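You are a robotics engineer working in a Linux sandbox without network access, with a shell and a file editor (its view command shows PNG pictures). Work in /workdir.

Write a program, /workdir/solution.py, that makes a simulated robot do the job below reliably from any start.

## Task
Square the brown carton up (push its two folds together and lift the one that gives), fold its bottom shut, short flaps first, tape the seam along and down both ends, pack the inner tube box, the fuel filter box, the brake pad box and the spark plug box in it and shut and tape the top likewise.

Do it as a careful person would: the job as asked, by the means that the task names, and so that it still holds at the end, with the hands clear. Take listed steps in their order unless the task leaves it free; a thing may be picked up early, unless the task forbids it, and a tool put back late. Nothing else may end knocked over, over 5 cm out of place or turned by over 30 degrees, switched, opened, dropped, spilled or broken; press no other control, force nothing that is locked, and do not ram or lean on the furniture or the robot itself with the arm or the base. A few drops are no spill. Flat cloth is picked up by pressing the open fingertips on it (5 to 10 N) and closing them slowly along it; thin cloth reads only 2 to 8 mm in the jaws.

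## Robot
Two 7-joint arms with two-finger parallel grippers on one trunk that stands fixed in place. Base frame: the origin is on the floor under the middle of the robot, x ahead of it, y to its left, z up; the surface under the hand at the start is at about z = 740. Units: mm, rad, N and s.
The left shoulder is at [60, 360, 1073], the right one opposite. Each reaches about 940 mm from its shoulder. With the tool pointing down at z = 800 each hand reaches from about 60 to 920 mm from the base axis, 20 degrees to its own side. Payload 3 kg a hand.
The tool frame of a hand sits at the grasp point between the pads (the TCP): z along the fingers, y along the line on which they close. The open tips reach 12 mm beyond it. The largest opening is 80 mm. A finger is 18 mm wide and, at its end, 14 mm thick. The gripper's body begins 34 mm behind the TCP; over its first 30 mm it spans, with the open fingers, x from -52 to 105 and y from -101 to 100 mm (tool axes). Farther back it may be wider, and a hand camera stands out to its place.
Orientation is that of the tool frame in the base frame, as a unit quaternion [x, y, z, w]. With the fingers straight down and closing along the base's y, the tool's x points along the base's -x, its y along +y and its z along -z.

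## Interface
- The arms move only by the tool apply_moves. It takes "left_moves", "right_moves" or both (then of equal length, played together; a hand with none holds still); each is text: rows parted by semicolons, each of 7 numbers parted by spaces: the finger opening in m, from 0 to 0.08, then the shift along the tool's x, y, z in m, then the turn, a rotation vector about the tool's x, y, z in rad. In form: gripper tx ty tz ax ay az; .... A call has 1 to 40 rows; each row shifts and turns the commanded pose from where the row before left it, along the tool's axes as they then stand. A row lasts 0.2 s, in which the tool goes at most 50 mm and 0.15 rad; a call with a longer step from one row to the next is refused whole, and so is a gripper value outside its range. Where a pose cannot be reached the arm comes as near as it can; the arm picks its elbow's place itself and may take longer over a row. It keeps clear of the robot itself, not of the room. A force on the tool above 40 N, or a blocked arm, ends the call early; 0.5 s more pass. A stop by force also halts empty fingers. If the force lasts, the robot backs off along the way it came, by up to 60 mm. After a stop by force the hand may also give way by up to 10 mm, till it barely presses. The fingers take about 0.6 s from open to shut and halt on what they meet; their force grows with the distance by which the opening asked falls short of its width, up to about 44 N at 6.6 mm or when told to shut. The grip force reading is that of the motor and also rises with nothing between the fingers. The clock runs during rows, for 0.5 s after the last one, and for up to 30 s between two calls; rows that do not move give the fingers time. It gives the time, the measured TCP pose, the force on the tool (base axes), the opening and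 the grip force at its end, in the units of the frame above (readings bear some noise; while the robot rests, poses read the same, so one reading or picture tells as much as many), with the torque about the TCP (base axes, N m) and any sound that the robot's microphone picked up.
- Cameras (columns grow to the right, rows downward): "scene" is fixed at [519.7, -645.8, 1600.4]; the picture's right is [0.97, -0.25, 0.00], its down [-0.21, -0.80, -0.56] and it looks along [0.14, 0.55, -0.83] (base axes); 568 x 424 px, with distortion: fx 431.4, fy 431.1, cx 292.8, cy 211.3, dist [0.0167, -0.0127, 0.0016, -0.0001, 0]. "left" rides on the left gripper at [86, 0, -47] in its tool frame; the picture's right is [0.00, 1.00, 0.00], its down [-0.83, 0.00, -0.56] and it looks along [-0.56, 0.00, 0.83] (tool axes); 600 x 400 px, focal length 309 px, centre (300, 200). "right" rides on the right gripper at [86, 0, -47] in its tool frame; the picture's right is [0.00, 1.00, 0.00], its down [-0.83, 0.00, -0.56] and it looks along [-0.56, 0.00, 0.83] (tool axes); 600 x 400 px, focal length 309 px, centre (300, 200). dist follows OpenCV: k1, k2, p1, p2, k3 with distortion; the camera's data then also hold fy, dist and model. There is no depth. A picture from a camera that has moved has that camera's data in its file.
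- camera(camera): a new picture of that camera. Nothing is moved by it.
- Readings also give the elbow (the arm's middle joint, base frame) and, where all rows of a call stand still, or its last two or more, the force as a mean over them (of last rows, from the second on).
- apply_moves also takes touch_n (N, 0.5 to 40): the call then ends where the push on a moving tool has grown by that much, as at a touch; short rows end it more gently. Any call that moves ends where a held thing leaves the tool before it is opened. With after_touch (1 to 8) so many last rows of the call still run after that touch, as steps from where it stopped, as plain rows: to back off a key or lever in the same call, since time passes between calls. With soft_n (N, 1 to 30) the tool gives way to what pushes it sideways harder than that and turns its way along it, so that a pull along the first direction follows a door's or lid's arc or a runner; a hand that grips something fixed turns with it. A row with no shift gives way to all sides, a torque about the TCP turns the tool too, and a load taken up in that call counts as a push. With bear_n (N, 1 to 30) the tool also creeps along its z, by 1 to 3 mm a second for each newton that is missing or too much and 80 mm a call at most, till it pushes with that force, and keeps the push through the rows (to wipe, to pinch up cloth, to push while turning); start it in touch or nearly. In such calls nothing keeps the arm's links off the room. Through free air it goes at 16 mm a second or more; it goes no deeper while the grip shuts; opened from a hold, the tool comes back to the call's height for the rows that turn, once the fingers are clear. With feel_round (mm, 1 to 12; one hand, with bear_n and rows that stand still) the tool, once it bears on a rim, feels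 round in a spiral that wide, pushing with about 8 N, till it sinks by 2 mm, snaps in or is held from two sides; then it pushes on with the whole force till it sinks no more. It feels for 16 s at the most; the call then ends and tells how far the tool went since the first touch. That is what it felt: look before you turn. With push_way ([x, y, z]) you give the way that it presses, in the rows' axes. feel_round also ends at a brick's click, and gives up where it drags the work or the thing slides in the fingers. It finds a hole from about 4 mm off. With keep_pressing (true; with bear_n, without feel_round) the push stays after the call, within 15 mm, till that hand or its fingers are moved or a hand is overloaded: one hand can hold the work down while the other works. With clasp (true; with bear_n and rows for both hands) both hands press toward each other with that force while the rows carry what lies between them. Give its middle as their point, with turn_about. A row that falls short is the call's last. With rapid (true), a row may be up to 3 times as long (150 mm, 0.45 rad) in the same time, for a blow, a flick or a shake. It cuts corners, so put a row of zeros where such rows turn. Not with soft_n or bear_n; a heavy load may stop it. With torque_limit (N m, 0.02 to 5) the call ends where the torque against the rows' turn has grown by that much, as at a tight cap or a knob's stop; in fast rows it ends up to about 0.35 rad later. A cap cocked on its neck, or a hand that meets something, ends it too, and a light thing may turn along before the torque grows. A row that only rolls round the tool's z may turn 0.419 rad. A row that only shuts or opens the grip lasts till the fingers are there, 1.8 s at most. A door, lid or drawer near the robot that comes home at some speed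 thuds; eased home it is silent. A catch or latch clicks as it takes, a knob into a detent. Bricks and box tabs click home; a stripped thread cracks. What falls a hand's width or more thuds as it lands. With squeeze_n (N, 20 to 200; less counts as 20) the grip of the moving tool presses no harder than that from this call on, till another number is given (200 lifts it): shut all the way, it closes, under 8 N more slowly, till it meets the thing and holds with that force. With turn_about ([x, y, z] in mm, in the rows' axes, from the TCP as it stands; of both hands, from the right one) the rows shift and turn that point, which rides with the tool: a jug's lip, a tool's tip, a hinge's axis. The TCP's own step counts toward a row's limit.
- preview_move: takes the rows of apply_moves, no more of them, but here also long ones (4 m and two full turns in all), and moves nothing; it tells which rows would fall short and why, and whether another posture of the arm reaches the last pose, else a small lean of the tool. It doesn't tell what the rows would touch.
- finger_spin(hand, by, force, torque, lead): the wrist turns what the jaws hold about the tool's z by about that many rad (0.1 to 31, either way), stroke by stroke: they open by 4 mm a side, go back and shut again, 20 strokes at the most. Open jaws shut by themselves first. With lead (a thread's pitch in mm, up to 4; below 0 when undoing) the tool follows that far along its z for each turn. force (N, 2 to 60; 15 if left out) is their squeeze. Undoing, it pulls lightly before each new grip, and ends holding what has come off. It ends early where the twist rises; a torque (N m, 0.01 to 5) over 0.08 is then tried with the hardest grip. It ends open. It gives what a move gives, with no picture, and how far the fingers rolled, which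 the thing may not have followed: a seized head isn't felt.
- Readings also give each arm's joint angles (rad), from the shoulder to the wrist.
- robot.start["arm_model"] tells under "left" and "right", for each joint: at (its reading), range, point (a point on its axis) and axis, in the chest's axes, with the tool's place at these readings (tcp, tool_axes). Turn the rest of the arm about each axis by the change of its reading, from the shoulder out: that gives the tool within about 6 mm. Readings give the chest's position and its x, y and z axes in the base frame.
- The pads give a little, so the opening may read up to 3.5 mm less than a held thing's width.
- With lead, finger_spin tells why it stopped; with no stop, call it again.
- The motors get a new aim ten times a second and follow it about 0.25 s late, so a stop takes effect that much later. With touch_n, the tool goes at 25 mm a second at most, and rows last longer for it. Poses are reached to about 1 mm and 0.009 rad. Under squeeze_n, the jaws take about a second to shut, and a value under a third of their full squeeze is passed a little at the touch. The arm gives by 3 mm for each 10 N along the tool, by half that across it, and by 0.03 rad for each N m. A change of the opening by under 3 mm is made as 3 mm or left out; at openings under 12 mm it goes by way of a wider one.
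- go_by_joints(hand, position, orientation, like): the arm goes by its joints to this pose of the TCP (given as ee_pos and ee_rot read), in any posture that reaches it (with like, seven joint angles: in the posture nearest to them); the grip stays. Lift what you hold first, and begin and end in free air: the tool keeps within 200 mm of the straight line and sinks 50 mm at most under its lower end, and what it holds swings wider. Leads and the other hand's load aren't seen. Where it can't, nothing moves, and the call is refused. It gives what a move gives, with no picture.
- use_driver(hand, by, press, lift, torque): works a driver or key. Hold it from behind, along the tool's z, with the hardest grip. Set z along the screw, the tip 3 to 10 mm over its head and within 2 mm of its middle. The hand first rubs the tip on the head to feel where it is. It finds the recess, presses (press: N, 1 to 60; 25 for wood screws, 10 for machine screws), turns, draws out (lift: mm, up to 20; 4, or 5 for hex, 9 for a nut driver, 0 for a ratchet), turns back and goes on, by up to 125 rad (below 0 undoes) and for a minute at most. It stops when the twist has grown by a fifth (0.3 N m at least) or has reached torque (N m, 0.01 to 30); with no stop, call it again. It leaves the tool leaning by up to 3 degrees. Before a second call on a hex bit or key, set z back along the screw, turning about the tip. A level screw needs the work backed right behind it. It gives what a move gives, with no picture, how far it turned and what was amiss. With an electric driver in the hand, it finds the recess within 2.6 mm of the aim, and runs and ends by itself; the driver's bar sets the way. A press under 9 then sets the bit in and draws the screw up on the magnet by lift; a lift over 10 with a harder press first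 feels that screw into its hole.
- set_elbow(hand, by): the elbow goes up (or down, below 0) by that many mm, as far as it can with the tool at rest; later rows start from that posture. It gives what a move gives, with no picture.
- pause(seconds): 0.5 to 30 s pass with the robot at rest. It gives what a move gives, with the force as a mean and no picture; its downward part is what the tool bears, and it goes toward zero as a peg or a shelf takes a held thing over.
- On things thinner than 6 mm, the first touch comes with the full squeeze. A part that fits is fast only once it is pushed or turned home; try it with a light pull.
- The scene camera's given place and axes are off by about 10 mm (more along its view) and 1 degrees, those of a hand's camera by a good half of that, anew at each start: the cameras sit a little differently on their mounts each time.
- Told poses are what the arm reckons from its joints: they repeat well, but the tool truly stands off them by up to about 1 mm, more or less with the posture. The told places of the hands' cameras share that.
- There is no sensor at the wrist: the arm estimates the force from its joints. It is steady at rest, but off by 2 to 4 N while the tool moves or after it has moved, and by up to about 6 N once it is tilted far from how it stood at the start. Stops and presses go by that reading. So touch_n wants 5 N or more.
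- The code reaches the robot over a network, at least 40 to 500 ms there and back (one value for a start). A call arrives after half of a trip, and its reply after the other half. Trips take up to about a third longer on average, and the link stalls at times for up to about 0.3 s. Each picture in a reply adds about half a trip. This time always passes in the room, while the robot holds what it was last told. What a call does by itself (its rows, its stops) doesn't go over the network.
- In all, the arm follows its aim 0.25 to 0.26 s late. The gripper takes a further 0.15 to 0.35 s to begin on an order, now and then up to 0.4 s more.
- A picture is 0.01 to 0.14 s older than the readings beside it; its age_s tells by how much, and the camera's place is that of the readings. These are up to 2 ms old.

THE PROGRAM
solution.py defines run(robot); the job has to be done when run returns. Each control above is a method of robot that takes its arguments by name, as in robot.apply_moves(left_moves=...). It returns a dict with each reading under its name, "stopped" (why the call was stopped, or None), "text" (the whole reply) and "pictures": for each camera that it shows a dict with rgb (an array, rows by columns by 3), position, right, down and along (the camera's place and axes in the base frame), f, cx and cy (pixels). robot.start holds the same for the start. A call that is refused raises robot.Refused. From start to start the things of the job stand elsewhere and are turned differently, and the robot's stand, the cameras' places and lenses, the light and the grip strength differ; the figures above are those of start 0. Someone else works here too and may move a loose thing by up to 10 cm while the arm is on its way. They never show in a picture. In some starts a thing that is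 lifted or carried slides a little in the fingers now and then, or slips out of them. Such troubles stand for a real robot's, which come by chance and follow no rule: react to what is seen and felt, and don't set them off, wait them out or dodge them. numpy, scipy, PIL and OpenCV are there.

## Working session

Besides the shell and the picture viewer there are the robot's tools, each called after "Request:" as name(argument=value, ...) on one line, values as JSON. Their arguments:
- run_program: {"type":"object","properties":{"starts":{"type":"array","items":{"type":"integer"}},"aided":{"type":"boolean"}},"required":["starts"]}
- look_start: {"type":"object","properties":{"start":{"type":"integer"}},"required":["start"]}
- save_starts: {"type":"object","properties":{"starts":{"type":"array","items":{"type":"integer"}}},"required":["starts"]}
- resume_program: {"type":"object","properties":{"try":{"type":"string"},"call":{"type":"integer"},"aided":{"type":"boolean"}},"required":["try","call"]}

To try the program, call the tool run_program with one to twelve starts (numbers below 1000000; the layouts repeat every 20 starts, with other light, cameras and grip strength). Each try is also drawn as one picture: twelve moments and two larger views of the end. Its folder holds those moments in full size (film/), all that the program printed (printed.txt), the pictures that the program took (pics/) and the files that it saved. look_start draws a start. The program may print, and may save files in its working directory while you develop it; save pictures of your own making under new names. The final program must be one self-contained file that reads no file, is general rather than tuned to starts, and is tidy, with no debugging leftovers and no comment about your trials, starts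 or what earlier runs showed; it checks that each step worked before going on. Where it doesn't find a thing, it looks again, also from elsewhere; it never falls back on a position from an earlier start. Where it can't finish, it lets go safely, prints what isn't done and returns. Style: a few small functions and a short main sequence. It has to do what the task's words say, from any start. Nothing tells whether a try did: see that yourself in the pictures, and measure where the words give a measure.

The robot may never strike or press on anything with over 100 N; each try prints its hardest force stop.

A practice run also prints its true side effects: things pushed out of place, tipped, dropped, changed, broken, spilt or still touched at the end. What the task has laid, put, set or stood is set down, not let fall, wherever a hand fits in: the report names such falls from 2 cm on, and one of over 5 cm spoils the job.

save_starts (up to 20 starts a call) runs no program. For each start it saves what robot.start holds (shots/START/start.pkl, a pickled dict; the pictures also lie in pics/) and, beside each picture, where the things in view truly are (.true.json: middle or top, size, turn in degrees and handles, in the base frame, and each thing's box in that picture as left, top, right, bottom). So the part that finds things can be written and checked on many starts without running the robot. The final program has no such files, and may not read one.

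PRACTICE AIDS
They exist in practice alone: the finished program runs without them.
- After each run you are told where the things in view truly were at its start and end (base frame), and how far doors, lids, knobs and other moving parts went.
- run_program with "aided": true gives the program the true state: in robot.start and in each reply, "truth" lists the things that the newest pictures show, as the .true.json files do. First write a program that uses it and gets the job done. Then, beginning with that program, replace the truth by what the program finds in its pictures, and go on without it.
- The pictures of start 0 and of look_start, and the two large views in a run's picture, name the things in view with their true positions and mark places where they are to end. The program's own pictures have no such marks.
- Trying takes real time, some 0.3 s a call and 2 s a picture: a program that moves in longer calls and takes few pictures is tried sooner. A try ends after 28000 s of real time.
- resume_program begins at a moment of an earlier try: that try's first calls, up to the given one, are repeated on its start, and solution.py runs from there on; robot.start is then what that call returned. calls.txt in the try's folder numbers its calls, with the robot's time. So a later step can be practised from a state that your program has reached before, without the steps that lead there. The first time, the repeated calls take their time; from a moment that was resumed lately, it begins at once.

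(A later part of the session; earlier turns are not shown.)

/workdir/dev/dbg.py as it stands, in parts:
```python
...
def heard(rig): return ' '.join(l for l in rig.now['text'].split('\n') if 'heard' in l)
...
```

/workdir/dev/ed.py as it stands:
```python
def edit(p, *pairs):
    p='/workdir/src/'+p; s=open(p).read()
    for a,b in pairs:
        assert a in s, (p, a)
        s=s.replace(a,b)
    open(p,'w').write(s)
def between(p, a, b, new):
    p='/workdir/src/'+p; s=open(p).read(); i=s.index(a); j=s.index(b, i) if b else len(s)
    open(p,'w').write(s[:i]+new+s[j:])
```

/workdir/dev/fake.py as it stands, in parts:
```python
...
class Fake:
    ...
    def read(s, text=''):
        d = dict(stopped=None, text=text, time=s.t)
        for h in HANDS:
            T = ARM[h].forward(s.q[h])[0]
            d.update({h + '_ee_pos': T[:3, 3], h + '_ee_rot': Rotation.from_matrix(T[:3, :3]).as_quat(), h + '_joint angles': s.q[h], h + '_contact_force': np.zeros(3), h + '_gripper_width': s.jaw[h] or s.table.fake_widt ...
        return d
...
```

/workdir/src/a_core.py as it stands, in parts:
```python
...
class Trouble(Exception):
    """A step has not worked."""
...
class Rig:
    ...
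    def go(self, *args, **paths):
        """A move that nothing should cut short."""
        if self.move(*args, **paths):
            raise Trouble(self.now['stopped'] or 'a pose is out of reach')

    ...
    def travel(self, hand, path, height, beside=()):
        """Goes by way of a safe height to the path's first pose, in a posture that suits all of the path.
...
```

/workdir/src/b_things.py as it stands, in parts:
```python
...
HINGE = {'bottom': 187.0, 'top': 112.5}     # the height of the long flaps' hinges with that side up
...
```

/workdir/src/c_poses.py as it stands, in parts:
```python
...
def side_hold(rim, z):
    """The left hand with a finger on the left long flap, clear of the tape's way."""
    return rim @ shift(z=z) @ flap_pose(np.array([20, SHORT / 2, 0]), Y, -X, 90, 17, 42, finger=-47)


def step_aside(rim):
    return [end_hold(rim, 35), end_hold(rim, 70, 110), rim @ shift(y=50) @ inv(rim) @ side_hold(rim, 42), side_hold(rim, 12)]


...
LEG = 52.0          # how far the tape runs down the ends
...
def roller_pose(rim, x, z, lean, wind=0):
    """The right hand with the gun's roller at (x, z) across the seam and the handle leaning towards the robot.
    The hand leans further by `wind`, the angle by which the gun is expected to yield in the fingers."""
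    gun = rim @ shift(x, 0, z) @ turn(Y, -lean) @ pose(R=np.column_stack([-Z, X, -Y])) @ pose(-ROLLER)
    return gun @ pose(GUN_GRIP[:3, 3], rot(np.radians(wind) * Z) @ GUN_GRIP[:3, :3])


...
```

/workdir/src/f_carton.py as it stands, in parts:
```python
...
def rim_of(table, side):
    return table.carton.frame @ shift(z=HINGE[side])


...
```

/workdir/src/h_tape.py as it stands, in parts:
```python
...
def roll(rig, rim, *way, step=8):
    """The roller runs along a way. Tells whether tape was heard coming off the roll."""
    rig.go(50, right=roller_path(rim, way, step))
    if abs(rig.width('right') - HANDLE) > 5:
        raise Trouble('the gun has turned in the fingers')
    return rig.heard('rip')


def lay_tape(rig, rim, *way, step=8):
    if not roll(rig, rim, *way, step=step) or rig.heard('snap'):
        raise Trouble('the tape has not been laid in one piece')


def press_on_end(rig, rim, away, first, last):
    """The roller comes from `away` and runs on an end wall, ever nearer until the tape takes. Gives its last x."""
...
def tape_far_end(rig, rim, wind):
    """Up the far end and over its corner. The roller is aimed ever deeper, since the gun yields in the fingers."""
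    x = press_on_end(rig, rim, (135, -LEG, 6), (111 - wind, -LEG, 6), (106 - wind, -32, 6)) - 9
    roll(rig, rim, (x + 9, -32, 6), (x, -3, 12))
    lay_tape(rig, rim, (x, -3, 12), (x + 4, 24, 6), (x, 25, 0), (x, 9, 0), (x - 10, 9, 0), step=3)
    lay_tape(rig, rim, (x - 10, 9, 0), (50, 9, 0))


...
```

Request:
run_program(starts=[308,305,306,307,310,313], aided=true)

```text
start 308: the program ran to its end; ended at 772 s after 341 calls; force stops 0; side effects: inner tube box was let fall 2 cm into its place; fuel filter box was let fall 2 cm into its place; picture: runs/127_start308/film.png
truly, at the start (base frame, mm): brown carton middle [569.0, -190.0, 742.0], turned -59.0 degrees; inner tube box middle [816.0, 94.0, 762.0], turned 85.0 degrees; brown carton inside top [526.0, -215.0, 818.0], turned -59.0 degrees; fuel filter box middle [615.0, 119.0, 760.0], turned -64.0 degrees; brake pad box middle [497.0, 138.0, 751.0], turned 109.0 degrees; spark plug box middle [685.0, 23.0, 753.0], turned -12.0 degrees; brown carton left bottom flap middle [476.0, -210.0, 748.0], turned to 0.0 degrees (shut 90.0, open 0.0); brown carton front bottom flap middle [488.0, -238.0, 742.0], turned to 0.0 degrees (shut 90.0, open 0.0); brown carton back bottom flap middle [566.0, -367.0, 751.0], turned to 0.0 degrees (shut 90.0, open 0.0); brown carton left wall middle [553.0, -164.0, 748.0], turned to 2.0 degrees (shut 90.0, open 0.0); brown carton back wall middle [646.0, -318.0, 751.0], turned to 178.0 degrees (shut 90.0, open 0.0); brown carton left top flap middle [630.0, -117.0, 748.0], turned to 0.0 degrees (shut 90.0, open 0.0); brown carton front top flap middle [649.0, -141.0, 742.0], turned to 0.0 degrees (shut 90.0, open 0.0); brown carton back top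 flap middle [727.0, -269.0, 751.0], turned to 0.0 degrees (shut 90.0, open 0.0); blue tape gun middle [669.0, -520.0, 769.0], turned 22.0 degrees
truly, at the end (base frame, mm): brown carton middle [507.0, -129.0, 797.0], turned 29.0 degrees; brown carton front top flap middle [525.0, -163.0, 853.0], turned to 90.3 degrees (shut 90.0, open 0.0); blue tape gun middle [674.0, -518.0, 769.0], turned 22.0 degrees; brown carton back top flap middle [568.0, -227.0, 853.0], turned to 90.3 degrees (shut 90.0, open 0.0); brown carton back wall middle [587.0, -261.0, 797.0], turned to 92.6 degrees (shut 90.0, open 0.0); brown carton right top flap middle [608.0, -163.0, 849.0], turned to 90.0 degrees (shut 90.0, open 0.0); brown carton left top flap middle [486.0, -227.0, 849.0], turned to 90.0 degrees (shut 90.0, open 0.0); brown carton right wall middle [641.0, -143.0, 797.0], turned to 87.4 degrees (shut 90.0, open 0.0); brown carton left wall middle [454.0, -247.0, 797.0], turned to 87.4 degrees (shut 90.0, open 0.0)
truly, parts that move: brown carton left bottom flap turns from 90 (shut) to 0 (open) degrees: 0 at the start, 0 to 90.2 on the way, 89.7 at the end; brown carton front bottom flap turns from 90 (shut) to 0 (open) degrees: 0 at the start, -55.5 to 90.3 on the way, 90 at the end; brown carton back bottom flap turns from 90 (shut) to 0 (open) degrees: 0 at the start, -54.8 to 90.3 on the way, 90 at the end; brown carton left wall turns from 90 (shut) to 0 (open) degrees: 2 at the start, 2 to 126 on the way, 87.4 at the end; brown carton back wall turns from 90 (shut) to 0 (open) degrees: 178 at the start, 54 to 178 on the way, 92.6 at the end; brown carton left top flap turns from 90 (shut) to 0 (open) degrees: 0 at the start, 0 to 90.1 on the way, 90 at the end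; brown carton front top flap turns from 90 (shut) to 0 (open) degrees: 0 at the start, -86.2 to 90.4 on the way, 90.3 at the end; brown carton back top flap turns from 90 (shut) to 0 (open) degrees: 0 at the start, -86.3 to 90.3 on the way, 90.3 at the end
legs near [(0, 56)] far [(5, 64)] grip [20.8]
legs near [(0, 117)] far [(0, 106)] grip [20.9]
end t=772 btf=90 ftf=90 ltf=90 lw=87 rtf=90

start 305: the program ran to its end; ended at 856 s after 386 calls; force stops 0; side effects: inner tube box was let fall 2 cm into its place; picture: runs/127_start305/film.png
truly, at the start (base frame, mm): brown carton middle [517.0, -75.0, 742.0], turned -78.0 degrees; inner tube box middle [607.0, 112.0, 762.0], turned -155.0 degrees; brown carton inside top [469.0, -85.0, 818.0], turned -78.0 degrees; fuel filter box middle [492.0, 211.0, 760.0], turned 97.0 degrees; brake pad box middle [426.0, 116.0, 751.0], turned -5.0 degrees; spark plug box middle [665.0, 221.0, 753.0], turned -109.0 degrees; brown carton back wall middle [548.0, -222.0, 751.0], turned to 178.0 degrees (shut 90.0, open 0.0); brown carton back top flap middle [639.0, -203.0, 751.0], turned to 0.0 degrees (shut 90.0, open 0.0); brown carton back bottom flap middle [456.0, -241.0, 751.0], turned to 0.0 degrees (shut 90.0, open 0.0); blue tape gun middle [537.0, -477.0, 769.0], turned -3.0 degrees; leaflet middle [876.0, -151.0, 873.0], turned -76.0 degrees; brown carton front top flap middle [609.0, -56.0, 742.0], turned to 0.0 degrees (shut 90.0, open 0.0); brown carton left top flap middle [599.0, -27.0, 748.0], turned to 0.0 degrees (shut 90.0, open 0.0); brown carton left wall middle [511.0, -45.0, 748.0], turned to 2.0 degrees (shut 90.0, open 0.0); brown carton front bottom flap middle [425.0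, -94.0, 742.0], turned to 0.0 degrees (shut 90.0, open 0.0); brown carton left bottom flap middle [423.0, -64.0, 748.0], turned to 0.0 degrees (shut 90.0, open 0.0)
truly, at the end (base frame, mm): brown carton middle [509.0, -134.0, 797.0], turned 28.0 degrees; brown carton front top flap middle [527.0, -168.0, 853.0], turned to 90.3 degrees (shut 90.0, open 0.0); blue tape gun middle [541.0, -479.0, 769.0], turned -3.0 degrees; brown carton back top flap middle [569.0, -233.0, 853.0], turned to 90.3 degrees (shut 90.0, open 0.0); brown carton back wall middle [587.0, -266.0, 797.0], turned to 92.6 degrees (shut 90.0, open 0.0); brown carton right top flap middle [609.0, -169.0, 849.0], turned to 90.0 degrees (shut 90.0, open 0.0); brown carton left top flap middle [487.0, -231.0, 849.0], turned to 90.0 degrees (shut 90.0, open 0.0); brown carton right wall middle [642.0, -150.0, 797.0], turned to 87.4 degrees (shut 90.0, open 0.0); brown carton left wall middle [454.0, -251.0, 797.0], turned to 87.4 degrees (shut 90.0, open 0.0); brown carton front bottom flap middle [527.0, -168.0, 742.0], turned to 90.0 degrees (shut 90.0, open 0.0); brown carton back bottom flap middle [569.0, -233.0, 742.0], turned to 90.0 degrees (shut 90.0, open 0.0); leaflet middle [876.0, -151.0, 873.0], turned -76.0 degrees
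truly, parts that move: brown carton back wall turns from 90 (shut) to 0 (open) degrees: 178 at the start, 69.5 to 178 on the way, 92.6 at the end; brown carton back top flap turns from 90 (shut) to 0 (open) degrees: 0 at the start, -86.7 to 90.3 on the way, 90.3 at the end; brown carton back bottom flap turns from 90 (shut) to 0 (open) degrees: 0 at the start, -54 to 90.3 on the way, 90 at the end; brown carton front top flap turns from 90 (shut) to 0 (open) degrees: 0 at the start, -86.4 to 90.3 on the way, 90.3 at the end; brown carton left top flap turns from 90 (shut) to 0 (open) degrees: 0 at the start, 0 to 90 on the way, 90 at the end; brown carton left wall turns from 90 (shut) to 0 (open) degrees: 2 at the start, 2 to 110.5 on the way, 87.4 at the end; brown carton front bottom flap turns from 90 (shut) to 0 (open) degrees: 0 at the start, -55.7 to 90.3 on the way, 90 at the end; brown carton left bottom flap turns from 90 (shut) to 0 (open) degrees: 0 at the start, 0 to 90 on the way, 89.7 at the end
   #22 t=46 stopped in row 8 (right hand): the force on the tool changed by as much as was asked; the commanded pose now lies on the row's line, as far along as the tool 
== shove tape gun True [-31.7 -56.5   4.9]
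   #112 t=255 stopped in row 5 (right hand): the held thing left the tool; the commanded pose is now the measured one
Shutting the bottom: stopped in row 5 (right hand): the held thing left the tool; the commanded pose is now the measured one.
legs near [] far [] grip []
legs near [(0, 61)] far [(0, 57)] grip [22.0]
legs near [(0, 105)] far [(3, 96)] grip [22.1]
end t=856 bbf=90 btf=90 fbf=90 ftf=90 ltf=90 lw=87 rtf=90

start 306: the program ran to its end; ended at 641 s after 326 calls; force stops 0; side effects: fuel filter box was let fall 3 cm into its place; picture: runs/127_start306/film.png
truly, at the start (base frame, mm): brown carton middle [714.0, -114.0, 742.0], turned -87.0 degrees; inner tube box middle [866.0, 85.0, 762.0], turned 176.0 degrees; brown carton inside top [664.0, -116.0, 818.0], turned -87.0 degrees; fuel filter box middle [720.0, 100.0, 760.0], turned -127.0 degrees; brake pad box middle [622.0, 67.0, 751.0], turned 5.0 degrees; spark plug box middle [524.0, 110.0, 753.0], turned -86.0 degrees; brown carton back bottom flap middle [627.0, -268.0, 751.0], turned to 0.0 degrees (shut 90.0, open 0.0); brown carton front bottom flap middle [620.0, -118.0, 742.0], turned to 0.0 degrees (shut 90.0, open 0.0); brown carton right bottom flap middle [632.0, -298.0, 744.0], turned to -0.0 degrees (shut 90.0, open 0.0); brown carton left bottom flap middle [622.0, -88.0, 748.0], turned to 0.0 degrees (shut 90.0, open 0.0); brown carton back wall middle [721.0, -264.0, 751.0], turned to 178.0 degrees (shut 90.0, open 0.0); brown carton right wall middle [722.0, -294.0, 744.0], turned to 2.0 degrees (shut 90.0, open 0.0); brown carton left wall middle [712.0, -84.0, 748.0], turned to 2.0 degrees (shut 90.0, open 0.0); brown carton back top flap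 middle [815.0, -259.0, 751.0], turned to 0.0 degrees (shut 90.0, open 0.0); brown carton right top flap middle [812.0, -289.0, 744.0], turned to -0.0 degrees (shut 90.0, open 0.0); brown carton front top flap middle [807.0, -109.0, 742.0], turned to 0.0 degrees (shut 90.0, open 0.0)
truly, at the end (base frame, mm): brown carton middle [538.0, -107.0, 797.0], turned 29.0 degrees; brown carton front top flap middle [556.0, -140.0, 853.0], turned to 90.3 degrees (shut 90.0, open 0.0); brown carton back top flap middle [599.0, -205.0, 853.0], turned to 90.3 degrees (shut 90.0, open 0.0); brown carton back wall middle [617.0, -238.0, 797.0], turned to 92.6 degrees (shut 90.0, open 0.0); blue tape gun middle [747.0, -518.0, 769.0], turned -16.0 degrees; brown carton right top flap middle [638.0, -141.0, 849.0], turned to 90.0 degrees (shut 90.0, open 0.0); brown carton left top flap middle [516.0, -204.0, 849.0], turned to 90.0 degrees (shut 90.0, open 0.0); brown carton right wall middle [671.0, -121.0, 797.0], turned to 87.4 degrees (shut 90.0, open 0.0); brown carton left wall middle [484.0, -224.0, 797.0], turned to 87.4 degrees (shut 90.0, open 0.0); brown carton front bottom flap middle [556.0, -140.0, 742.0], turned to 90.0 degrees (shut 90.0, open 0.0)
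truly, parts that move: brown carton back bottom flap turns from 90 (shut) to 0 (open) degrees: 0 at the start, -56 to 90.3 on the way, 90 at the end; brown carton front bottom flap turns from 90 (shut) to 0 (open) degrees: 0 at the start, -54.8 to 90.4 on the way, 90 at the end; brown carton right bottom flap turns from 90 (shut) to 0 (open) degrees: -0 at the start, -0 to 90.1 on the way, 89.7 at the end; brown carton left bottom flap turns from 90 (shut) to 0 (open) degrees: 0 at the start, 0 to 90 on the way, 89.7 at the end; brown carton back wall turns from 90 (shut) to 0 (open) degrees: 178 at the start, 55.6 to 178 on the way, 92.6 at the end; brown carton right wall turns from 90 (shut) to 0 (open) degrees: 2 at the start, 2 to 124.4 on the way, 87.4 at the end; brown carton left wall turns from 90 (shut) to 0 (open) degrees: 2 at the start, 2 to 124.4 on the way, 87.4 at the end; brown carton back top flap turns from 90 (shut) to 0 (open) degrees: 0 at the start, -88 to 90.3 on the way, 90.3 at the end
== shove brake pad box True [15.6 14.2 -0.3]
legs near [(0, 51)] far [(3, 70)] grip [24.7]
   #210 refused go_by_joints: it found no way there; nothing moved
   #214 t=430 stopped in row 8 (left hand): the force on the tool changed by as much as was asked; the commanded pose now lies on the row's line, as far along as the tool
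   #226 t=456 stopped in row 8 (left hand): the force on the tool changed by as much as was asked; the commanded pose now lies on the row's line, as far along as the tool
legs near [(0, 111)] far [(0, 100)] grip [24.6]
end t=641 btf=90 fbf=90 ftf=90 ltf=90 lw=87 rtf=90

start 307: the program ran to its end; ended at 1017 s after 501 calls; force stops 0; side effects: none; picture: runs/127_start307/film.png
truly, at the start (base frame, mm): brown carton middle [570.0, -105.0, 742.0], turned -90.0 degrees; inner tube box middle [735.0, 93.0, 762.0], turned 92.0 degrees; brown carton inside top [520.0, -105.0, 818.0], turned -90.0 degrees; fuel filter box middle [600.0, 110.0, 760.0], turned -2.0 degrees; brake pad box middle [640.0, 206.0, 751.0], turned -86.0 degrees; spark plug box middle [414.0, 139.0, 753.0], turned 104.0 degrees; brown carton back top flap middle [664.0, -255.0, 751.0], turned to 0.0 degrees (shut 90.0, open 0.0); brown carton back wall middle [570.0, -255.0, 751.0], turned to 178.0 degrees (shut 90.0, open 0.0); brown carton right wall middle [570.0, -285.0, 744.0], turned to 2.0 degrees (shut 90.0, open 0.0); brown carton back bottom flap middle [476.0, -255.0, 751.0], turned to 0.0 degrees (shut 90.0, open 0.0); brown carton right bottom flap middle [480.0, -285.0, 744.0], turned to -0.0 degrees (shut 90.0, open 0.0); brown carton front top flap middle [664.0, -105.0, 742.0], turned to 0.0 degrees (shut 90.0, open 0.0); brown carton left top flap middle [660.0, -75.0, 748.0], turned to 0.0 degrees (shut 90.0, open 0.0); brown carton left wall middle [570.0, -75.0, 748.0], turned to 2.0 degrees (shut 90.0, open 0.0); blue tape gun middle [594.0, -486.0, 769.0], turned 10.0 degrees; brown carton front bottom flap middle [476.0, -105.0, 742.0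], turned to 0.0 degrees (shut 90.0, open 0.0)
truly, at the end (base frame, mm): brown carton middle [503.0, -123.0, 797.0], turned 25.0 degrees; blue tape gun middle [596.0, -489.0, 769.0], turned 9.0 degrees; brown carton front top flap middle [520.0, -158.0, 853.0], turned to 90.3 degrees (shut 90.0, open 0.0); brown carton back top flap middle [558.0, -225.0, 853.0], turned to 90.3 degrees (shut 90.0, open 0.0); brown carton back wall middle [574.0, -259.0, 797.0], turned to 92.5 degrees (shut 90.0, open 0.0); brown carton right top flap middle [602.0, -163.0, 849.0], turned to 90.0 degrees (shut 90.0, open 0.0); brown carton left top flap middle [476.0, -219.0, 849.0], turned to 90.0 degrees (shut 90.0, open 0.0); brown carton right wall middle [636.0, -146.0, 797.0], turned to 87.5 degrees (shut 90.0, open 0.0); brown carton left wall middle [442.0, -237.0, 797.0], turned to 87.5 degrees (shut 90.0, open 0.0); leaflet middle [939.0, -180.0, 873.0], turned -90.0 degrees
truly, parts that move: brown carton back top flap turns from 90 (shut) to 0 (open) degrees: 0 at the start, -85.7 to 90.3 on the way, 90.3 at the end; brown carton back wall turns from 90 (shut) to 0 (open) degrees: 178 at the start, 64.8 to 178 on the way, 92.5 at the end; brown carton right wall turns from 90 (shut) to 0 (open) degrees: 2 at the start, 2 to 115.2 on the way, 87.5 at the end; brown carton back bottom flap turns from 90 (shut) to 0 (open) degrees: 0 at the start, -54.6 to 90.3 on the way, 90 at the end; brown carton right bottom flap turns from 90 (shut) to 0 (open) degrees: -0 at the start, -0 to 90 on the way, 89.7 at the end; brown carton front top flap turns from 90 (shut) to 0 (open) degrees: 0 at the start, -88 to 90.3 on the way, 90.3 at the end; brown carton left top flap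 turns from 90 (shut) to 0 (open) degrees: 0 at the start, 0 to 90 on the way, 90 at the end; brown carton left wall turns from 90 (shut) to 0 (open) degrees: 2 at the start, 2 to 115.2 on the way, 87.5 at the end
legs near [(0, 57)] far [(0, 58)] grip [40.0]
Shutting the top: the tape has not been laid in one piece.
legs near [(57, 99)] far [(0, 102)] grip [41.2]
Shutting the top: the tape has not been laid in one piece.
legs near [(60, 103)] far [(0, 98)] grip [40.6]
Shutting the top: the tape has not been laid in one piece.
legs near [(63, 110)] far [(0, 95)] grip [40.9]
Shutting the top: the tape has not been laid in one piece.
legs near [(60, 108)] far [(0, 97)] grip [41.3]
legs near [(0, 102)] far [(0, 102)] grip [40.9]
end t=1017 btf=90 ftf=90 ltf=90 lw=88 rtf=90

start 310: the program ran to its end; ended at 662 s after 339 calls; force stops 2, the hardest at 40 N; side effects: inner tube box was let fall 2 cm into its place; picture: runs/127_start310/film.png
truly, at the start (base frame, mm): brown carton middle [620.0, -205.0, 742.0], turned -90.0 degrees; inner tube box middle [700.0, -20.0, 762.0], turned -1.0 degrees; brown carton inside top [570.0, -205.0, 818.0], turned -90.0 degrees; fuel filter box middle [735.0, 79.0, 760.0], turned 42.0 degrees; brake pad box middle [497.0, 11.0, 751.0], turned -62.0 degrees; spark plug box middle [633.0, 127.0, 753.0], turned -4.0 degrees; brown carton back bottom flap middle [526.0, -355.0, 751.0], turned to 0.0 degrees (shut 90.0, open 0.0); brown carton back wall middle [620.0, -355.0, 751.0], turned to 178.0 degrees (shut 90.0, open 0.0); brown carton front bottom flap middle [526.0, -205.0, 742.0], turned to 0.0 degrees (shut 90.0, open 0.0); brown carton left bottom flap middle [530.0, -175.0, 748.0], turned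 to 0.0 degrees (shut 90.0, open 0.0); brown carton left wall middle [620.0, -175.0, 748.0], turned to 2.0 degrees (shut 90.0, open 0.0); brown carton back top flap middle [714.0, -355.0, 751.0], turned to 0.0 degrees (shut 90.0, open 0.0); brown carton front top flap middle [714.0, -205.0, 742.0], turned to 0.0 degrees (shut 90.0, open 0.0); brown carton left top flap middle [710.0, -175.0, 748.0], turned to 0.0 degrees (shut 90.0, open 0.0); blue tape gun middle [644.0, -586.0, 769.0], turned 10.0 degrees
truly, at the end (base frame, mm): brown carton middle [512.0, -139.0, 797.0], turned 26.0 degrees; brown carton back top flap middle [569.0, -239.0, 853.0], turned to 90.3 degrees (shut 90.0, open 0.0); brown carton front top flap middle [529.0, -173.0, 853.0], turned to 90.3 degrees (shut 90.0, open 0.0); brown carton back wall middle [586.0, -274.0, 797.0], turned to 92.6 degrees (shut 90.0, open 0.0); blue tape gun middle [648.0, -585.0, 769.0], turned 10.0 degrees; brown carton left top flap middle [487.0, -235.0, 849.0], turned to 90.0 degrees (shut 90.0, open 0.0); brown carton right top flap middle [611.0, -177.0, 849.0], turned to 90.0 degrees (shut 90.0, open 0.0); brown carton left wall middle [453.0, -254.0, 797.0], turned to 87.4 degrees (shut 90.0, open 0.0); brown carton right wall middle [645.0, -159.0, 797.0], turned to 87.4 degrees (shut 90.0, open 0.0); brown carton front bottom flap middle [529.0, -173.0, 742.0], turned to 90.0 degrees (shut 90.0, open 0.0); leaflet middle [989.0, -280.0, 873.0], turned -90.0 degrees
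truly, parts that move: brown carton back bottom flap turns from 90 (shut) to 0 (open) degrees: 0 at the start, -56 to 90.3 on the way, 90 at the end; brown carton back wall turns from 90 (shut) to 0 (open) degrees: 178 at the start, 58 to 178 on the way, 92.6 at the end; brown carton front bottom flap turns from 90 (shut) to 0 (open) degrees: 0 at the start, -55.8 to 90.3 on the way, 90 at the end; brown carton left bottom flap turns from 90 (shut) to 0 (open) degrees: 0 at the start, 0 to 90.5 on the way, 89.7 at the end; brown carton left wall turns from 90 (shut) to 0 (open) degrees: 2 at the start, 2 to 122 on the way, 87.4 at the end; brown carton back top flap turns from 90 (shut) to 0 (open) degrees: 0 at the start, -85.4 to 90.3 on the way, 90.3 at the end; brown carton front top flap turns from 90 (shut) to 0 (open) degrees: 0 at the start, -88.1 to 90.3 on the way, 90.3 at the end; brown carton left top flap turns from 90 (shut) to 0 (open) degrees: 0 at the start, 0 to 90.1 on the way, 90 at the end
   #14 t=27 stopped in row 3 (left hand): the force on the tool passed its limit at 40 N (the readings are from after the stop); the commanded pose is now the measured on
== shove inner tube box True [ 0.7 -1.5  0.3]
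   #21 t=38 stopped in row 4 (left hand): the force on the tool passed its limit at 40 N (the readings are from after the stop); the commanded pose is now the measured on
== shove inner tube box True [ 0.4 -0.1 -0.1]
== shove inner tube box True [ 89.9 -26.4   0.4]
legs near [(0, 57)] far [(1, 60)] grip [30.3]
legs near [(0, 110)] far [(0, 108)] grip [30.5]
end t=662 bbf=90 btf=90 fbf=90 ftf=90 ltf=90 lw=87 rtf=90

start 313: the program ran to its end; ended at 722 s after 367 calls; force stops 0; side effects: inner tube box was let fall 2 cm into its place; picture: runs/127_start313/film.png
truly, at the start (base frame, mm): brown carton middle [653.0, -113.0, 742.0], turned -104.0 degrees; inner tube box middle [439.0, 186.0, 762.0], turned -142.0 degrees; brown carton inside top [605.0, -100.0, 818.0], turned -104.0 degrees; fuel filter box middle [673.0, 94.0, 760.0], turned 19.0 degrees; brake pad box middle [552.0, 185.0, 751.0], turned 64.0 degrees; spark plug box middle [451.0, 54.0, 753.0], turned -61.0 degrees; brown carton back wall middle [616.0, -258.0, 751.0], turned to 178.0 degrees (shut 90.0, open 0.0); brown carton back bottom flap middle [525.0, -235.0, 751.0], turned to 0.0 degrees (shut 90.0, open 0.0); blue tape gun middle [630.0, -457.0, 769.0], turned 5.0 degrees; brown carton back top flap middle [707.0, -281.0, 751.0], turned to 0.0 degrees (shut 90.0, open 0.0); brown carton front bottom flap middle [562.0, -90.0, 742.0], turned to 0.0 degrees (shut 90.0, open 0.0); brown carton left wall middle [660.0, -83.0, 748.0], turned to 2.0 degrees (shut 90.0, open 0.0); brown carton left bottom flap middle [573.0, -61.0, 748.0], turned to 0.0 degrees (shut 90.0, open 0.0); brown carton front top flap middle [744.0, -135.0, 742.0], turned to 0.0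 degrees (shut 90.0, open 0.0); brown carton left top flap middle [748.0, -105.0, 748.0], turned to 0.0 degrees (shut 90.0, open 0.0); leaflet middle [959.0, -57.0, 873.0], turned -92.0 degrees
truly, at the end (base frame, mm): brown carton middle [507.0, -128.0, 797.0], turned 28.0 degrees; blue tape gun middle [629.0, -456.0, 769.0], turned 5.0 degrees; brown carton front top flap middle [525.0, -161.0, 853.0], turned to 90.3 degrees (shut 90.0, open 0.0); brown carton back top flap middle [567.0, -227.0, 853.0], turned to 90.3 degrees (shut 90.0, open 0.0); brown carton back wall middle [585.0, -260.0, 797.0], turned to 92.5 degrees (shut 90.0, open 0.0); brown carton right top flap middle [607.0, -163.0, 849.0], turned to 90.0 degrees (shut 90.0, open 0.0); brown carton left top flap middle [484.0, -225.0, 849.0], turned to 90.0 degrees (shut 90.0, open 0.0); brown carton right wall middle [640.0, -144.0, 797.0], turned to 87.5 degrees (shut 90.0, open 0.0); brown carton left wall middle [451.0, -244.0, 797.0], turned to 87.5 degrees (shut 90.0, open 0.0)
truly, parts that move: brown carton back wall turns from 90 (shut) to 0 (open) degrees: 178 at the start, 60 to 178 on the way, 92.5 at the end; brown carton back bottom flap turns from 90 (shut) to 0 (open) degrees: 0 at the start, -55.4 to 90.3 on the way, 90 at the end; brown carton back top flap turns from 90 (shut) to 0 (open) degrees: 0 at the start, -84.8 to 90.3 on the way, 90.3 at the end; brown carton front bottom flap turns from 90 (shut) to 0 (open) degrees: 0 at the start, -55.4 to 90.3 on the way, 90 at the end; brown carton left wall turns from 90 (shut) to 0 (open) degrees: 2 at the start, 2 to 120 on the way, 87.5 at the end; brown carton left bottom flap turns from 90 (shut) to 0 (open) degrees: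 0 at the start, 0 to 90 on the way, 89.7 at the end; brown carton front top flap turns from 90 (shut) to 0 (open) degrees: 0 at the start, -86.7 to 90.3 on the way, 90.3 at the end; brown carton left top flap turns from 90 (shut) to 0 (open) degrees: 0 at the start, 0 to 90.3 on the way, 90 at the end
   #13 t=28 stopped in row 8 (right hand): the force on the tool changed by as much as was asked; the commanded pose now lies on the row's line, as far along as the tool 
== shove tape gun True [ 18.4 -29.   -0.2]
legs near [(0, 52)] far [(4, 66)] grip [32.3]
   #222 t=453 stopped in row 3 (left hand): the force on the tool changed by as much as was asked; the commanded pose now lies on the row's line, as far along as the tool
Trying again: the inner tube box has not been gripped yet.
legs near [(0, 99)] far [(0, 113)] grip [32.5]
end t=722 btf=90 ftf=90 ltf=90 lw=88 rtf=90
```

```bash
cd /workdir; cp -r src old/src_127; grep -E "^  #[0-9]+ \[|Shutting|heard: s" runs/127_start307/log.txt | tail -42 | cut -c1-140; head -14 runs/127_start310/log.txt | cut -c1-200; tail -25 /tmp/all.txt | cut -c1-200
```

```text
  #93 [96. -3. 12.] tw 3.8 piv -0.6 c[-1.3  3.4  0. ] w23.2 [ 8.  -2.5 -5.2] 90 1 90 0 [-0.6 75. ]  rip 
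  #95 [86.  9.  0.] tw -0.4 piv -0.3 c[ 0.9 -0.2 -0.1] w22.0 [ 2.8 -1.5  4. ] 90 1 90 0 [-0.6 75. ]  rip, rip 
  #97 [50  9  0] tw -0.4 piv -0.3 c[ 1.  -0.9 -0.5] w22.0 [ 3.  -1.2  6.2] 90 1 90 0 [-0.6 75. ]  rip 
  #101 [-90.   9.  54.  -0.] tw -0.9 piv -0.4 c[ 2.6  0.8 -0.5] w22.0 [ 3.2 -2.   2.7] 90 1 90 0 [-0.6 75. ]  rip, rip, rip, rip 
  #103 [-130.  -10.   54.    0.] tw -0.6 piv -0.1 c[ 1.7  1.1 -0.9] w22.0 [ 1.  -1.2 -3.8] 90 90 0 [ 0.3 74.4]  rip 
  #105 [-114.  -32.   54.    1.] tw -1.3 piv -0.8 c[ 2.   0.7 -0. ] w22.0 [-5.2 -1.2 -3.2] 90 1 90 2 [ 2.5 74.2]  rip 
  #107 [-113.  -52.   54.    1.] tw -1.2 piv -0.5 c[ 2.6  0.4 -0.3] w22.0 [-7.5 -2.5 -2.5] 90 1 90 2 [ 3.3 73.6]  rip 
   #109 t=225 heard: snap
  #109 [-113.  -52.   38.    0.] tw -1.2 piv -0.6 c[2.  0.3 0.1] w22.0 [-7.2 -1.8 -2.8] 90 1 90 2 [ 3.3 73.6]  snap 
  #111 [-70  80  10] tw -1.2 piv -0.4 c[ 0.9 -0.9 -0.6] w22.0 [ 0.8 -0.8 -5.5] 90 90 2 [ 2.5 74.2]  
  #280 [106. -32.   6.] tw 1.7 piv 0.1 c[ 0.2  1.6 -1.4] w22.3 [ 6.9 -1.4 -5.4] 90 90 [-4.2 75.4]  rip 
  #282 [96. -3. 12.] tw 3.2 piv -0.1 c[-0.6  2.3 -1.5] w22.9 [ 8.  -1.4 -1.7] 90 90 [-4.7 74.5]  rip 
  #284 [86.  9.  0.] tw -0.8 piv -0.4 c[ 1.7 -0.5 -1.3] w22.0 [ 3.5 -2.9  2.6] 90 90 [-4.7 74.5]  
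Shutting the top: the tape has not been laid in one piece.
   #286 t=579 heard: snap
  #323 [106. -32.   6.] tw 0.4 piv 0.2 c[-0.4  0.4  0.6] w22.3 [ 7.4 -1.9 -6.7] 90 90 90 [-7.5 75.1]  rip 
  #325 [96. -3. 12.] tw 2.5 piv -0.2 c[-0.   2.2  1. ] w22.9 [ 7.2 -3.  -2.5] 90 90 90 [-7.5 75.1]  rip 
  #327 [86.  9.  0.] tw -1.4 piv -0.6 c[ 1.  -1.   1.3] w22.0 [ 4.5 -1.1  2.9] 90 90 90 [-7.5 75.1]  
Shutting the top: the tape has not been laid in one piece.
   #329 t=669 heard: snap
  #368 [106. -32.   6.] tw 0.0 piv -0.1 c[-1.3  0.4 -0.3] w22.0 [ 8.3 -2.3 -7.4] 90 90 90 [-8.2 75.8]  rip 
  #370 [96. -3. 12.] tw 2.4 piv 0.5 c[-1.3  2.3  0.1] w22.6 [ 7.5 -2.7 -0.3] 90 90 90 [-8.7 74.9]  rip 
  #372 [86.  9.  0.] tw -0.7 piv 0.1 c[-0.2 -0.6 -0.2] w22.0 [ 1.4 -2.9 -2.3] 90 90 90 [-8.7 74.9]  
Shutting the top: the tape has not been laid in one piece.
   #374 t=765 heard: snap
  #413 [106. -32.   6.] tw 0.8 piv -0.3 c[-1.   0.8 -0.3] w22.3 [ 8.8  0.4 -7.7] 90 90 [-7.7 74.7]  rip 
  #415 [96. -3. 12.] tw 3.3 piv -0.1 c[-1.9  2.5 -0.1] w22.9 [ 8.1 -0.7 -1.6] 90 90 [-7.7 74.7]  rip 
  #417 [86.  9.  0.] tw -0.8 piv -0.1 c[ 0.5 -0.7 -0.2] w22.0 [ 2.3 -3.2  3.8] 90 90 [-7.7 74.7]  
Shutting the top: the tape has not been laid in one piece.
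   #419 t=858 heard: snap
  #458 [106. -32.   6.] tw -0.2 piv -0.1 c[1.4 0.3 0.1] w22.3 [ 7.1 -1.1 -5. ] 90 90 90 [-7.6 75.3]  rip 
  #460 [96. -3. 12.] tw 2.7 piv 0.1 c[ 1.2  3.1 -0.1] w22.9 [ 9.  -3.2 -0.1] 90 90 90 [-8.  74.4]  rip 
  #462 [86.  9.  0.] tw -0.8 piv -0.5 c[ 3.1 -0.3  0.7] w22.0 [ 6.2 -2.5  8.1] 90 90 90 [-8.  74.4]  rip 
  #464 [50  9  0] tw -0.8 piv -0.5 c[ 3.2 -0.3  0.9] w22.0 [ 3.1 -1.2 10.2] 90 90 90 [-8.  74.4]  rip 
  #468 [-90.   9.  54.  -0.] tw -0.9 piv -0.0 c[ 3.1 -0.2  0.1] w22.0 [ 3.1 -1.6  5.4] 90 90 90 [-8.  74.4]  rip, rip, rip, rip 
  #470 [-130.  -10.   54.    0.] tw -1.0 piv 0.3 c[ 3.5 -0.1 -0.9] w22.0 [ 1.4 -3.4 -3.7] 90 90 90 [-8.  74.4]  rip 
  #472 [-114.  -32.   54.    1.] tw -2.5 piv 0.1 c[ 4.1 -1.3 -0.1] w22.3 [-8.2 -1.1  0. ] 90 90 90 [-3.5 74.5]  rip 
   #474 t=970 heard: snap, rip
  #474 [-113.  -52.   54.    1.] tw -2.9 piv 0.0 c[ 4.1 -1.5  0. ] w22.3 [-9.2 -3.7  0.3] 90 90 90 [-3.5 74.5]  snap, rip 
   #476 t=972 heard: snap
  #476 [-113.  -52.   38.    0.] tw -2.8 piv 0.0 c[ 3.6 -1.7 -0. ] w22.3 [-13.2  -4.3   0.5] 90 90 90 [-3.5 74.5]  snap 
  #478 [-70  80  10] tw -1.5 piv 0.0 c[ 3.5 -1.3 -1. ] w22.0 [ 0.7 -1.5 -5. ] 90 90 90 [-3.5 74.5]  
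  #11 t=22 see inner True 0.94 was [701.4 -20.5  -0.8] is [702.1 -21.5  -0.5] true [700. -20.  -1.  22.   0.] 
   #14 t=27 stopped in row 3 (left hand): the force on the tool passed its limit at 40 N (the readings are from after the stop); the commanded pose is now the measured one
  #16 t=28 see inner True 0.94 was [793.8 -46.1  -0.5] is [702.1 -22.   -0.5] true [700. -20.  -1.  22.   0.] 
== shove inner tube box True [ 0.7 -1.5  0.3]
  #18 t=33 see inner True 0.94 was [702.1 -22.   -0.5] is [701.6 -21.5  -0.7] true [700. -20.  -1.  22.   0.] 
   #21 t=38 stopped in row 4 (left hand): the force on the tool passed its limit at 40 N (the readings are from after the stop); the commanded pose is now the measured one
  #23 t=40 see inner True 0.94 was [793.3 -46.1  -0.7] is [702.4 -22.1  -0.6] true [701. -21.  -1.  22.   0.] 
== shove inner tube box True [ 0.4 -0.1 -0.1]
  #25 t=45 see inner True 0.94 was [702.4 -22.1  -0.6] is [702.3 -22.1  -0.5] true [701. -21.  -1.  22.   0.] 
  #30 t=56 see inner True 0.93 was [794.1 -46.7  -0.5] is [792.4 -48.5  -0.2] true [790. -47.  -1.  22.   0.] 
== shove inner tube box True [ 89.9 -26.4   0.4]
== make_room  done at call 30 t=56
  #34 t=62 see carton True 0.78 was [ 622.1 -310.1    0. ] is [ 622.  -311.3    0.1] true [ 620. -280.  -90.] lw=2
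  #46 t=92 see carton True 0.83 was [ 550.  -201.2    0. ] is [ 551.3 -209.     1.3   25.4] true None lw=65

L 0;shove spark [47 82];spot [ 550 -201] 5s;Traceback (most recent call last):;File "/workdir/dev/t7.py", line 32, in <module>;for n in map(int, sys.argv[2:]): job(n, TABLES[n]);~~~^^^^^^^^^^^^^^;File
L 10;shove inner [ 91 -24];spot [ 550 -201] 5s;Traceback (most recent call last):;File "/workdir/dev/t7.py", line 32, in <module>;for n in map(int, sys.argv[2:]): job(n, TABLES[n]);~~~^^^^^^^^^^^^^^;F
```

```bash
cd /workdir; diff old/src_110/g_take.py src/g_take.py; grep -h "passed its limit" runs/10[5-9]_*/log.txt runs/11[0-4]_*/log.txt runs/12*/log.txt | cut -c1-110; for r in runs/10[5-6]_* runs/110_* runs/114_* runs/123_* runs/127_*; do grep -B4 "== shove" $r/log.txt | grep -E "== shove|stopped" | cut -c1-90 | sed "s#^#${r#runs/} #"; done | tail -60; cat dev/t7.py | head -40
```

```text
51c51
<             rig.move(15, **{hand: shift(z=14) @ press})
---
>             rig.move(15, **{hand: shift(z=25) @ press})
54,55c54,55
<             rig.move(3, options={'touch_n': 6}, **{hand: shift(z=-2) @ press})
<             rig.move(8, 0.03, 2, downward, **{hand: [rig.aim[hand]] * 5 + [pose(slide) @ rig.aim[hand]]})
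---
>             rig.move(3, options={'touch_n': 6}, **{hand: shift(z=3) @ press})
>             rig.move(8, 0.03, 2, downward, **{hand: [rig.aim[hand]] * 10 + [pose(slide) @ rig.aim[hand]]})
86,87c86,87
<     length, width, _ = box.size
<     ways, room = box_ways(box_grip(box, 0, length / 2, 6)), table.room(box)
---
>     (length, width, _), zs = box.size, box.shape()[0][:, 2]
>     ways, room = box_ways(tool((0, 0, max(zs.mean() + 5, zs.max() - 26)), -Z, X)), table.room(box)
97c97
<         rig.move(4, options={'touch_n': 8}, left=put)
---
>         rig.move(4, options={'touch_n': 8}, left=shift(z=-max(0, zs.min())) @ put)
   #12 t=26 stopped in row 8 (right hand): the force on the tool passed its limit at 40 N (the readings are fr
   #15 t=21 stopped in row 6 (left hand): the force on the tool passed its limit at 40 N (the readings are fro
   #14 t=28 stopped in row 1 (left hand): the force on the tool passed its limit at 40 N (the readings are fro
   #13 t=31 stopped in row 6 (left hand): the force on the tool passed its limit at 40 N (the readings are fro
   #5 t=35 stopped in row 3 (left hand): the force on the tool passed its limit at 40 N (the readings are from
3 [-0.3 -0.5  1.8] [711.7 -38.4 799.5] 799.5 stopped in row 3 (left hand): the force on the tool passed its li
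   #242 t=718 stopped in row 8 (right hand): the force on the tool passed its limit at 40 N (the readings are 
   #249 t=608 stopped in row 9 (left hand): the force on the tool passed its limit at 43 N (the readings are f
   #14 t=27 stopped in row 3 (left hand): the force on the tool passed its limit at 40 N (the readings are fro
   #21 t=38 stopped in row 4 (left hand): the force on the tool passed its limit at 40 N (the readings are fro
110_start314 == shove spark plug box False [0. 0. 0.]
110_start314    #38 t=84 stopped in row 6 (left hand): the force on the tool changed by as much as was 
110_start314 == shove brake pad box True [-17.2   3.7   0.1]
110_start314    #45 t=98 stopped in row 6 (left hand): the force on the tool changed by as much as was 
110_start314 == shove inner tube box True [ 11.6 -17.7   0.4]
110_start318    #13 t=27 stopped in row 6 (left hand): the force on the tool changed by as much as was 
110_start318 == shove inner tube box True [ 0.2 91.2 -0.9]
110_start318    #20 t=44 stopped in row 6 (left hand): the force on the tool changed by as much as was 
110_start318 == shove spark plug box True [150.4  40.6  -0.1]
110_start318    #27 t=61 stopped in row 6 (left hand): the force on the tool changed by as much as was 
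110_start318 == shove inner tube box True [ 4.9 18.7  0.2]
114_start302    #13 t=28 stopped in row 8 (right hand): the force on the tool changed by as much as was
114_start302 == shove tape gun True [  2.  -48.5  -0.3]
114_start303    #13 t=29 stopped in row 8 (right hand): the force on the tool changed by as much as was
114_start303 == shove tape gun True [  8. -31.  -0.]
114_start303 == shove inner tube box True [19.  -1.9 -0.7]
114_start303 == shove fuel filter box True [62.1 16.6  0. ]
114_start303 == shove brake pad box True [-87.   26.5   0.3]
114_start303 == shove brake pad box True [136.3  34.9   0.2]
114_start309 == shove spark plug box True [57.6 54.1 -0.1]
114_start309 == shove brake pad box True [-28.1  15.    0.1]
114_start309    #242 t=718 stopped in row 8 (right hand): the force on the tool passed its limit at 40 
114_start309 == shove tape gun True [17.1 12.6  0.1]
114_start309 == shove tape gun True [ -4.4 -12.3   0.1]
114_start311    #13 t=24 stopped in row 8 (right hand): the force on the tool changed by as much as was
114_start311 == shove tape gun True [ 11.3 -33.9   0. ]
114_start311 == shove brake pad box True [73.9 29.7  0.4]
114_start311 == shove inner tube box True [57.  54.5  0.3]
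114_start311 == shove spark plug box True [-61.1 109.9  -0.6]
114_start316 == shove inner tube box True [10.  13.5  0.2]
114_start316 == shove spark plug box False [0. 0. 0.]
114_start316 == shove spark plug box True [ 0.3 18.   0.1]
114_start316 == shove spark plug box True [-18.8  75.3  -0.5]
123_start302    #13 t=30 stopped in row 8 (right hand): the force on the tool changed by as much as was
123_start302 == shove tape gun True [  2.1 -48.3  -0.3]
123_start309 == shove spark plug box True [56.1 53.  -0.1]
123_start309 == shove brake pad box True [-28.4  14.8   0.1]
123_start34 == shove inner tube box True [57.1 31.2 -0.3]
123_start34 == shove fuel filter box True [10.2 30.9  0.4]
123_start34 == shove spark plug box False [0. 0. 0.]
123_start34 Shutting the bottom: stopped in row 8 (right hand): the held thing left the tool; the comm
123_start34 == shove tape gun True [-44.9  43.2   0.2]
123_start34    #140 t=319 stopped in row 8 (right hand): the force on the tool changed by as much as w
123_start34 == shove tape gun True [12.7 16.1  0. ]
123_start34    #147 t=332 stopped in row 8 (right hand): the force on the tool changed by as much as w
123_start34 == shove tape gun True [ 7.8 19.6  0.2]
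123_start38 == shove inner tube box True [ 63.  -36.3   1.1]
123_start38 == shove inner tube box True [ 27.8 103.   -2. ]
123_start38 == shove spark plug box True [88.9 87.5 -0. ]
123_start38 == shove spark plug box True [ 7.6 29.9 -1.1]
127_start305    #22 t=46 stopped in row 8 (right hand): the force on the tool changed by as much as was
127_start305 == shove tape gun True [-31.7 -56.5   4.9]
127_start306 == shove brake pad box True [15.6 14.2 -0.3]
127_start310    #14 t=27 stopped in row 3 (left hand): the force on the tool passed its limit at 40 N (
127_start310 == shove inner tube box True [ 0.7 -1.5  0.3]
127_start310    #21 t=38 stopped in row 4 (left hand): the force on the tool passed its limit at 40 N (
127_start310 == shove inner tube box True [ 0.4 -0.1 -0.1]
127_start310 == shove inner tube box True [ 89.9 -26.4   0.4]
127_start313    #13 t=28 stopped in row 8 (right hand): the force on the tool changed by as much as was
127_start313 == shove tape gun True [ 18.4 -29.   -0.2]
# t7.py q|v layouts...: the whole job on the kinematic stand-in
exec(open('/workdir/dev/fake.py').read())
import sys, copy
VERBOSE = sys.argv[1] == 'v'
def is_inside(rig, table, hand, box):
    table.look_from({hand: peer_pose(table.carton.frame, min((1, -1), key=lambda e: gap(peer_pose(table.carton.frame, e), rig.aim[hand])[1]))}, 262); table.loose.remove(box); table.packed.append(box)
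    print('       ', box.name, apply(inv(table.carton.frame), box.frame[:3, 3])[:2], box.parts()[0][:, 2].min() - TABLE) if VERBOSE else 0
    return True
_shove = shove
def shove(rig, table, hand, thing, *a):
    b = thing.state.copy(); ok = _shove(rig, table, hand, thing, *a); print('     shove', thing.name.split()[0], (thing.state - b)[:2].astype(int)) if ok else 0; return ok
_carry = carry_aside
def carry_aside(rig, table, thing, *a):
    b = thing.state.copy(); table.fake_width = thing.size[1]; ok = _carry(rig, table, thing, *a); print('     carry', thing.name.split()[0], thing.state.astype(int)) if ok else 0; return ok
_drag = drag
def drag(rig, table, there): b = table.carton.state.copy(); _drag(rig, table, there); print('     drag', table.carton.state - b)
def tape(rig, t, side):
    t.fake_width = 22; step(crease_short_flaps, rig, t, side); step(fold_long_flaps, rig, t, side); step(hold_shut, rig, t, side, 2); t.home = t.gun.frame; step(take_gun, rig, t, ignore=(t.gun,))
    step(tape_seam, rig, t, side, ignore=(t.gun,)); rig.move(left=pose(60 * t.carton.frame[:3, 1] + 90 * Z) @ rig.aim['left']); step(bring_gun_home, rig, t, side == 'top', ignore=(t.gun,)); t.inspect()
def job(n, t):
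    robot, rig = fake(t); t0 = time.time(); print('layout', n)
    step(make_room, rig, t, ignore=t.loose); print('spot', t.spot[:2, 3].astype(int), '%.0fs' % (time.time() - t0)); step(square_up, rig, t)
    step(flip, rig, t, 'stand', t.stand('bottom'), open_shape('bottom'), 0, 0, 0, 0); step(spread_flaps, rig, t, 'bottom')
    t.carton.state[:3] += (3, 5, 4); tape(rig, t, 'bottom')
    t.carton.become(shut_shape('bottom', 2), t.stand('bottom') @ shift(10, 12) @ turn(Z, 11))
    step(straighten, rig, t, 'bottom', t.stand('taped'), 15)
    step(flip, rig, t, 'tip', t.spot, lying_shape(59), 0)
    step(flip, rig, t, 'right', t.stand('top'), open_shape('top'), 0, 0, 0, 0); step(spread_flaps, rig, t, 'top'); t.carton.state[:3] += (-2, -3, -3)
    for box in t.boxes:
        t.fake_width = box.size[1]; step(pack_box, rig, t, box, ignore=(box,))
    t.inspect(); tape(rig, t, 'top'); print('   cpu %.0f' % (time.time() - t0)) if VERBOSE else 0
for n in map(int, sys.argv[2:]): job(n, TABLES[n])
```

```bash
cd /workdir; cat > /tmp/p.py <<'EOF'
exec(open('/workdir/dev/ed.py').read())
between('h_tape.py', 'def tape_far_end', None, '''def tape_far_end(rig, rim, wind, top):
    """Up the far end and over its corner. The roller is aimed ever deeper, since the gun yields in the fingers."""
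    x = press_on_end(rig, rim, (135, -LEG, 6), (111 - wind, -LEG, 6), (106 - wind, -32, 6)) - 9
    roll(rig, rim, (x + 9, -32, 6), (x, -3, 12))
    lay_tape(rig, rim, (x, -3, 12), (x + 4, 24, 6), (x, 25, 0), (x, top, 0), (50, top, 0), step=3.5)


def tape_near_end(rig, rim, wind, top):
    """Along the seam and down the near end, where the gun is tilted so that its blade cuts."""
    leant, away = (-90, top, 54, -wind / 2), (-130, -10, 54, wind / 2)
    lay_tape(rig, rim, (50, top, 0), (10, top, 0), leant)
    roll(rig, rim, leant, (-112, 9, 54, -wind / 2), (-130, 0, 54), away)
    x = press_on_end(rig, rim, away, (-115, -10, 54, wind), (-114, -32, 54, 1.3 * wind))
    if rig.heard('snap'):
        raise Trouble('the tape has torn at the near corner')
    roll(rig, rim, (x, -32, 54, 1.3 * wind), (x + 1, -LEG, 54, 1.6 * wind))
    roll(rig, rim, (x + 1, -LEG, 54, 1.6 * wind), (x + 1, -LEG, 38, wind))
    roll(rig, rim, (x + 1, -LEG, 38, wind), (-130, 5 - LEG, 42), (-130, 25, 50), (-70, 80, 10))


def tape_seam(rig, table, side):
    """The gun runs up the far end, along the seam and down the near end. The left hand holds the flaps shut,
    first ahead of it and then beside it. The weaker the grip, the more the gun yields and the lower it hangs."""
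    rim = rim_of(table, side)
    ways = [roller_pose(rim, *point) for point in ((135, -LEG, 6), (100, 24, 0), (0, 9, 0), (-130, 0, 54), (-112, -LEG, 54, 4), (-125, -LEG, 38))]
    rig.travel('right', ways, HINGE[side] + 200, [side_hold(rim, 0)])
    wind, top = (np.interp(rig.now['right_grasp_force'], (21, 26, 40), values) for values in ((3.9, 2.3, 0.5), (8.5, 8, 6.5)))
    tape_far_end(rig, rim, wind, top)
    rig.go(left=step_aside(rim))
    rig.go(5, left=side_hold(rim, -8))
    tape_near_end(rig, rim, wind, top)
''')
EOF
python3 /tmp/p.py; grep -n "gripper_width" dev/fake.py; tail -1 /tmp/all.txt | tr ';' '\n' | tail -3; cat dev/all.sh
```

```text
13:            d.update({h + '_ee_pos': T[:3, 3], h + '_ee_rot': Rotation.from_matrix(T[:3, :3]).as_quat(), h + '_joint angles': s.q[h], h + '_contact_force': np.zeros(3), h + '_gripper_width': s.jaw[h] or s.table.fake_width})
~~~~^^^^^^^^^^^^^^^^^^^^^^^^^^^^^^^^^^^^^^^^^^
File "<string>", line 67, in step
File "<
cd /workdir; (timeout 280 python3 -u dev/t7.py q 0 1 2 3 4 5 6 7 8 9 > /tmp/a.txt 2>&1 & timeout 280 python3 -u dev/t7.py q 10 11 12 13 14 15 16 17 18 19 > /tmp/b.txt 2>&1; wait); cat /tmp/a.txt /tmp/b.txt | cut -c1-150 | sed 's/^ *//; s/  */ /g' | uniq | tr '\n' ';' | sed 's/layout/\nL/g' | cut -c1-600
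```

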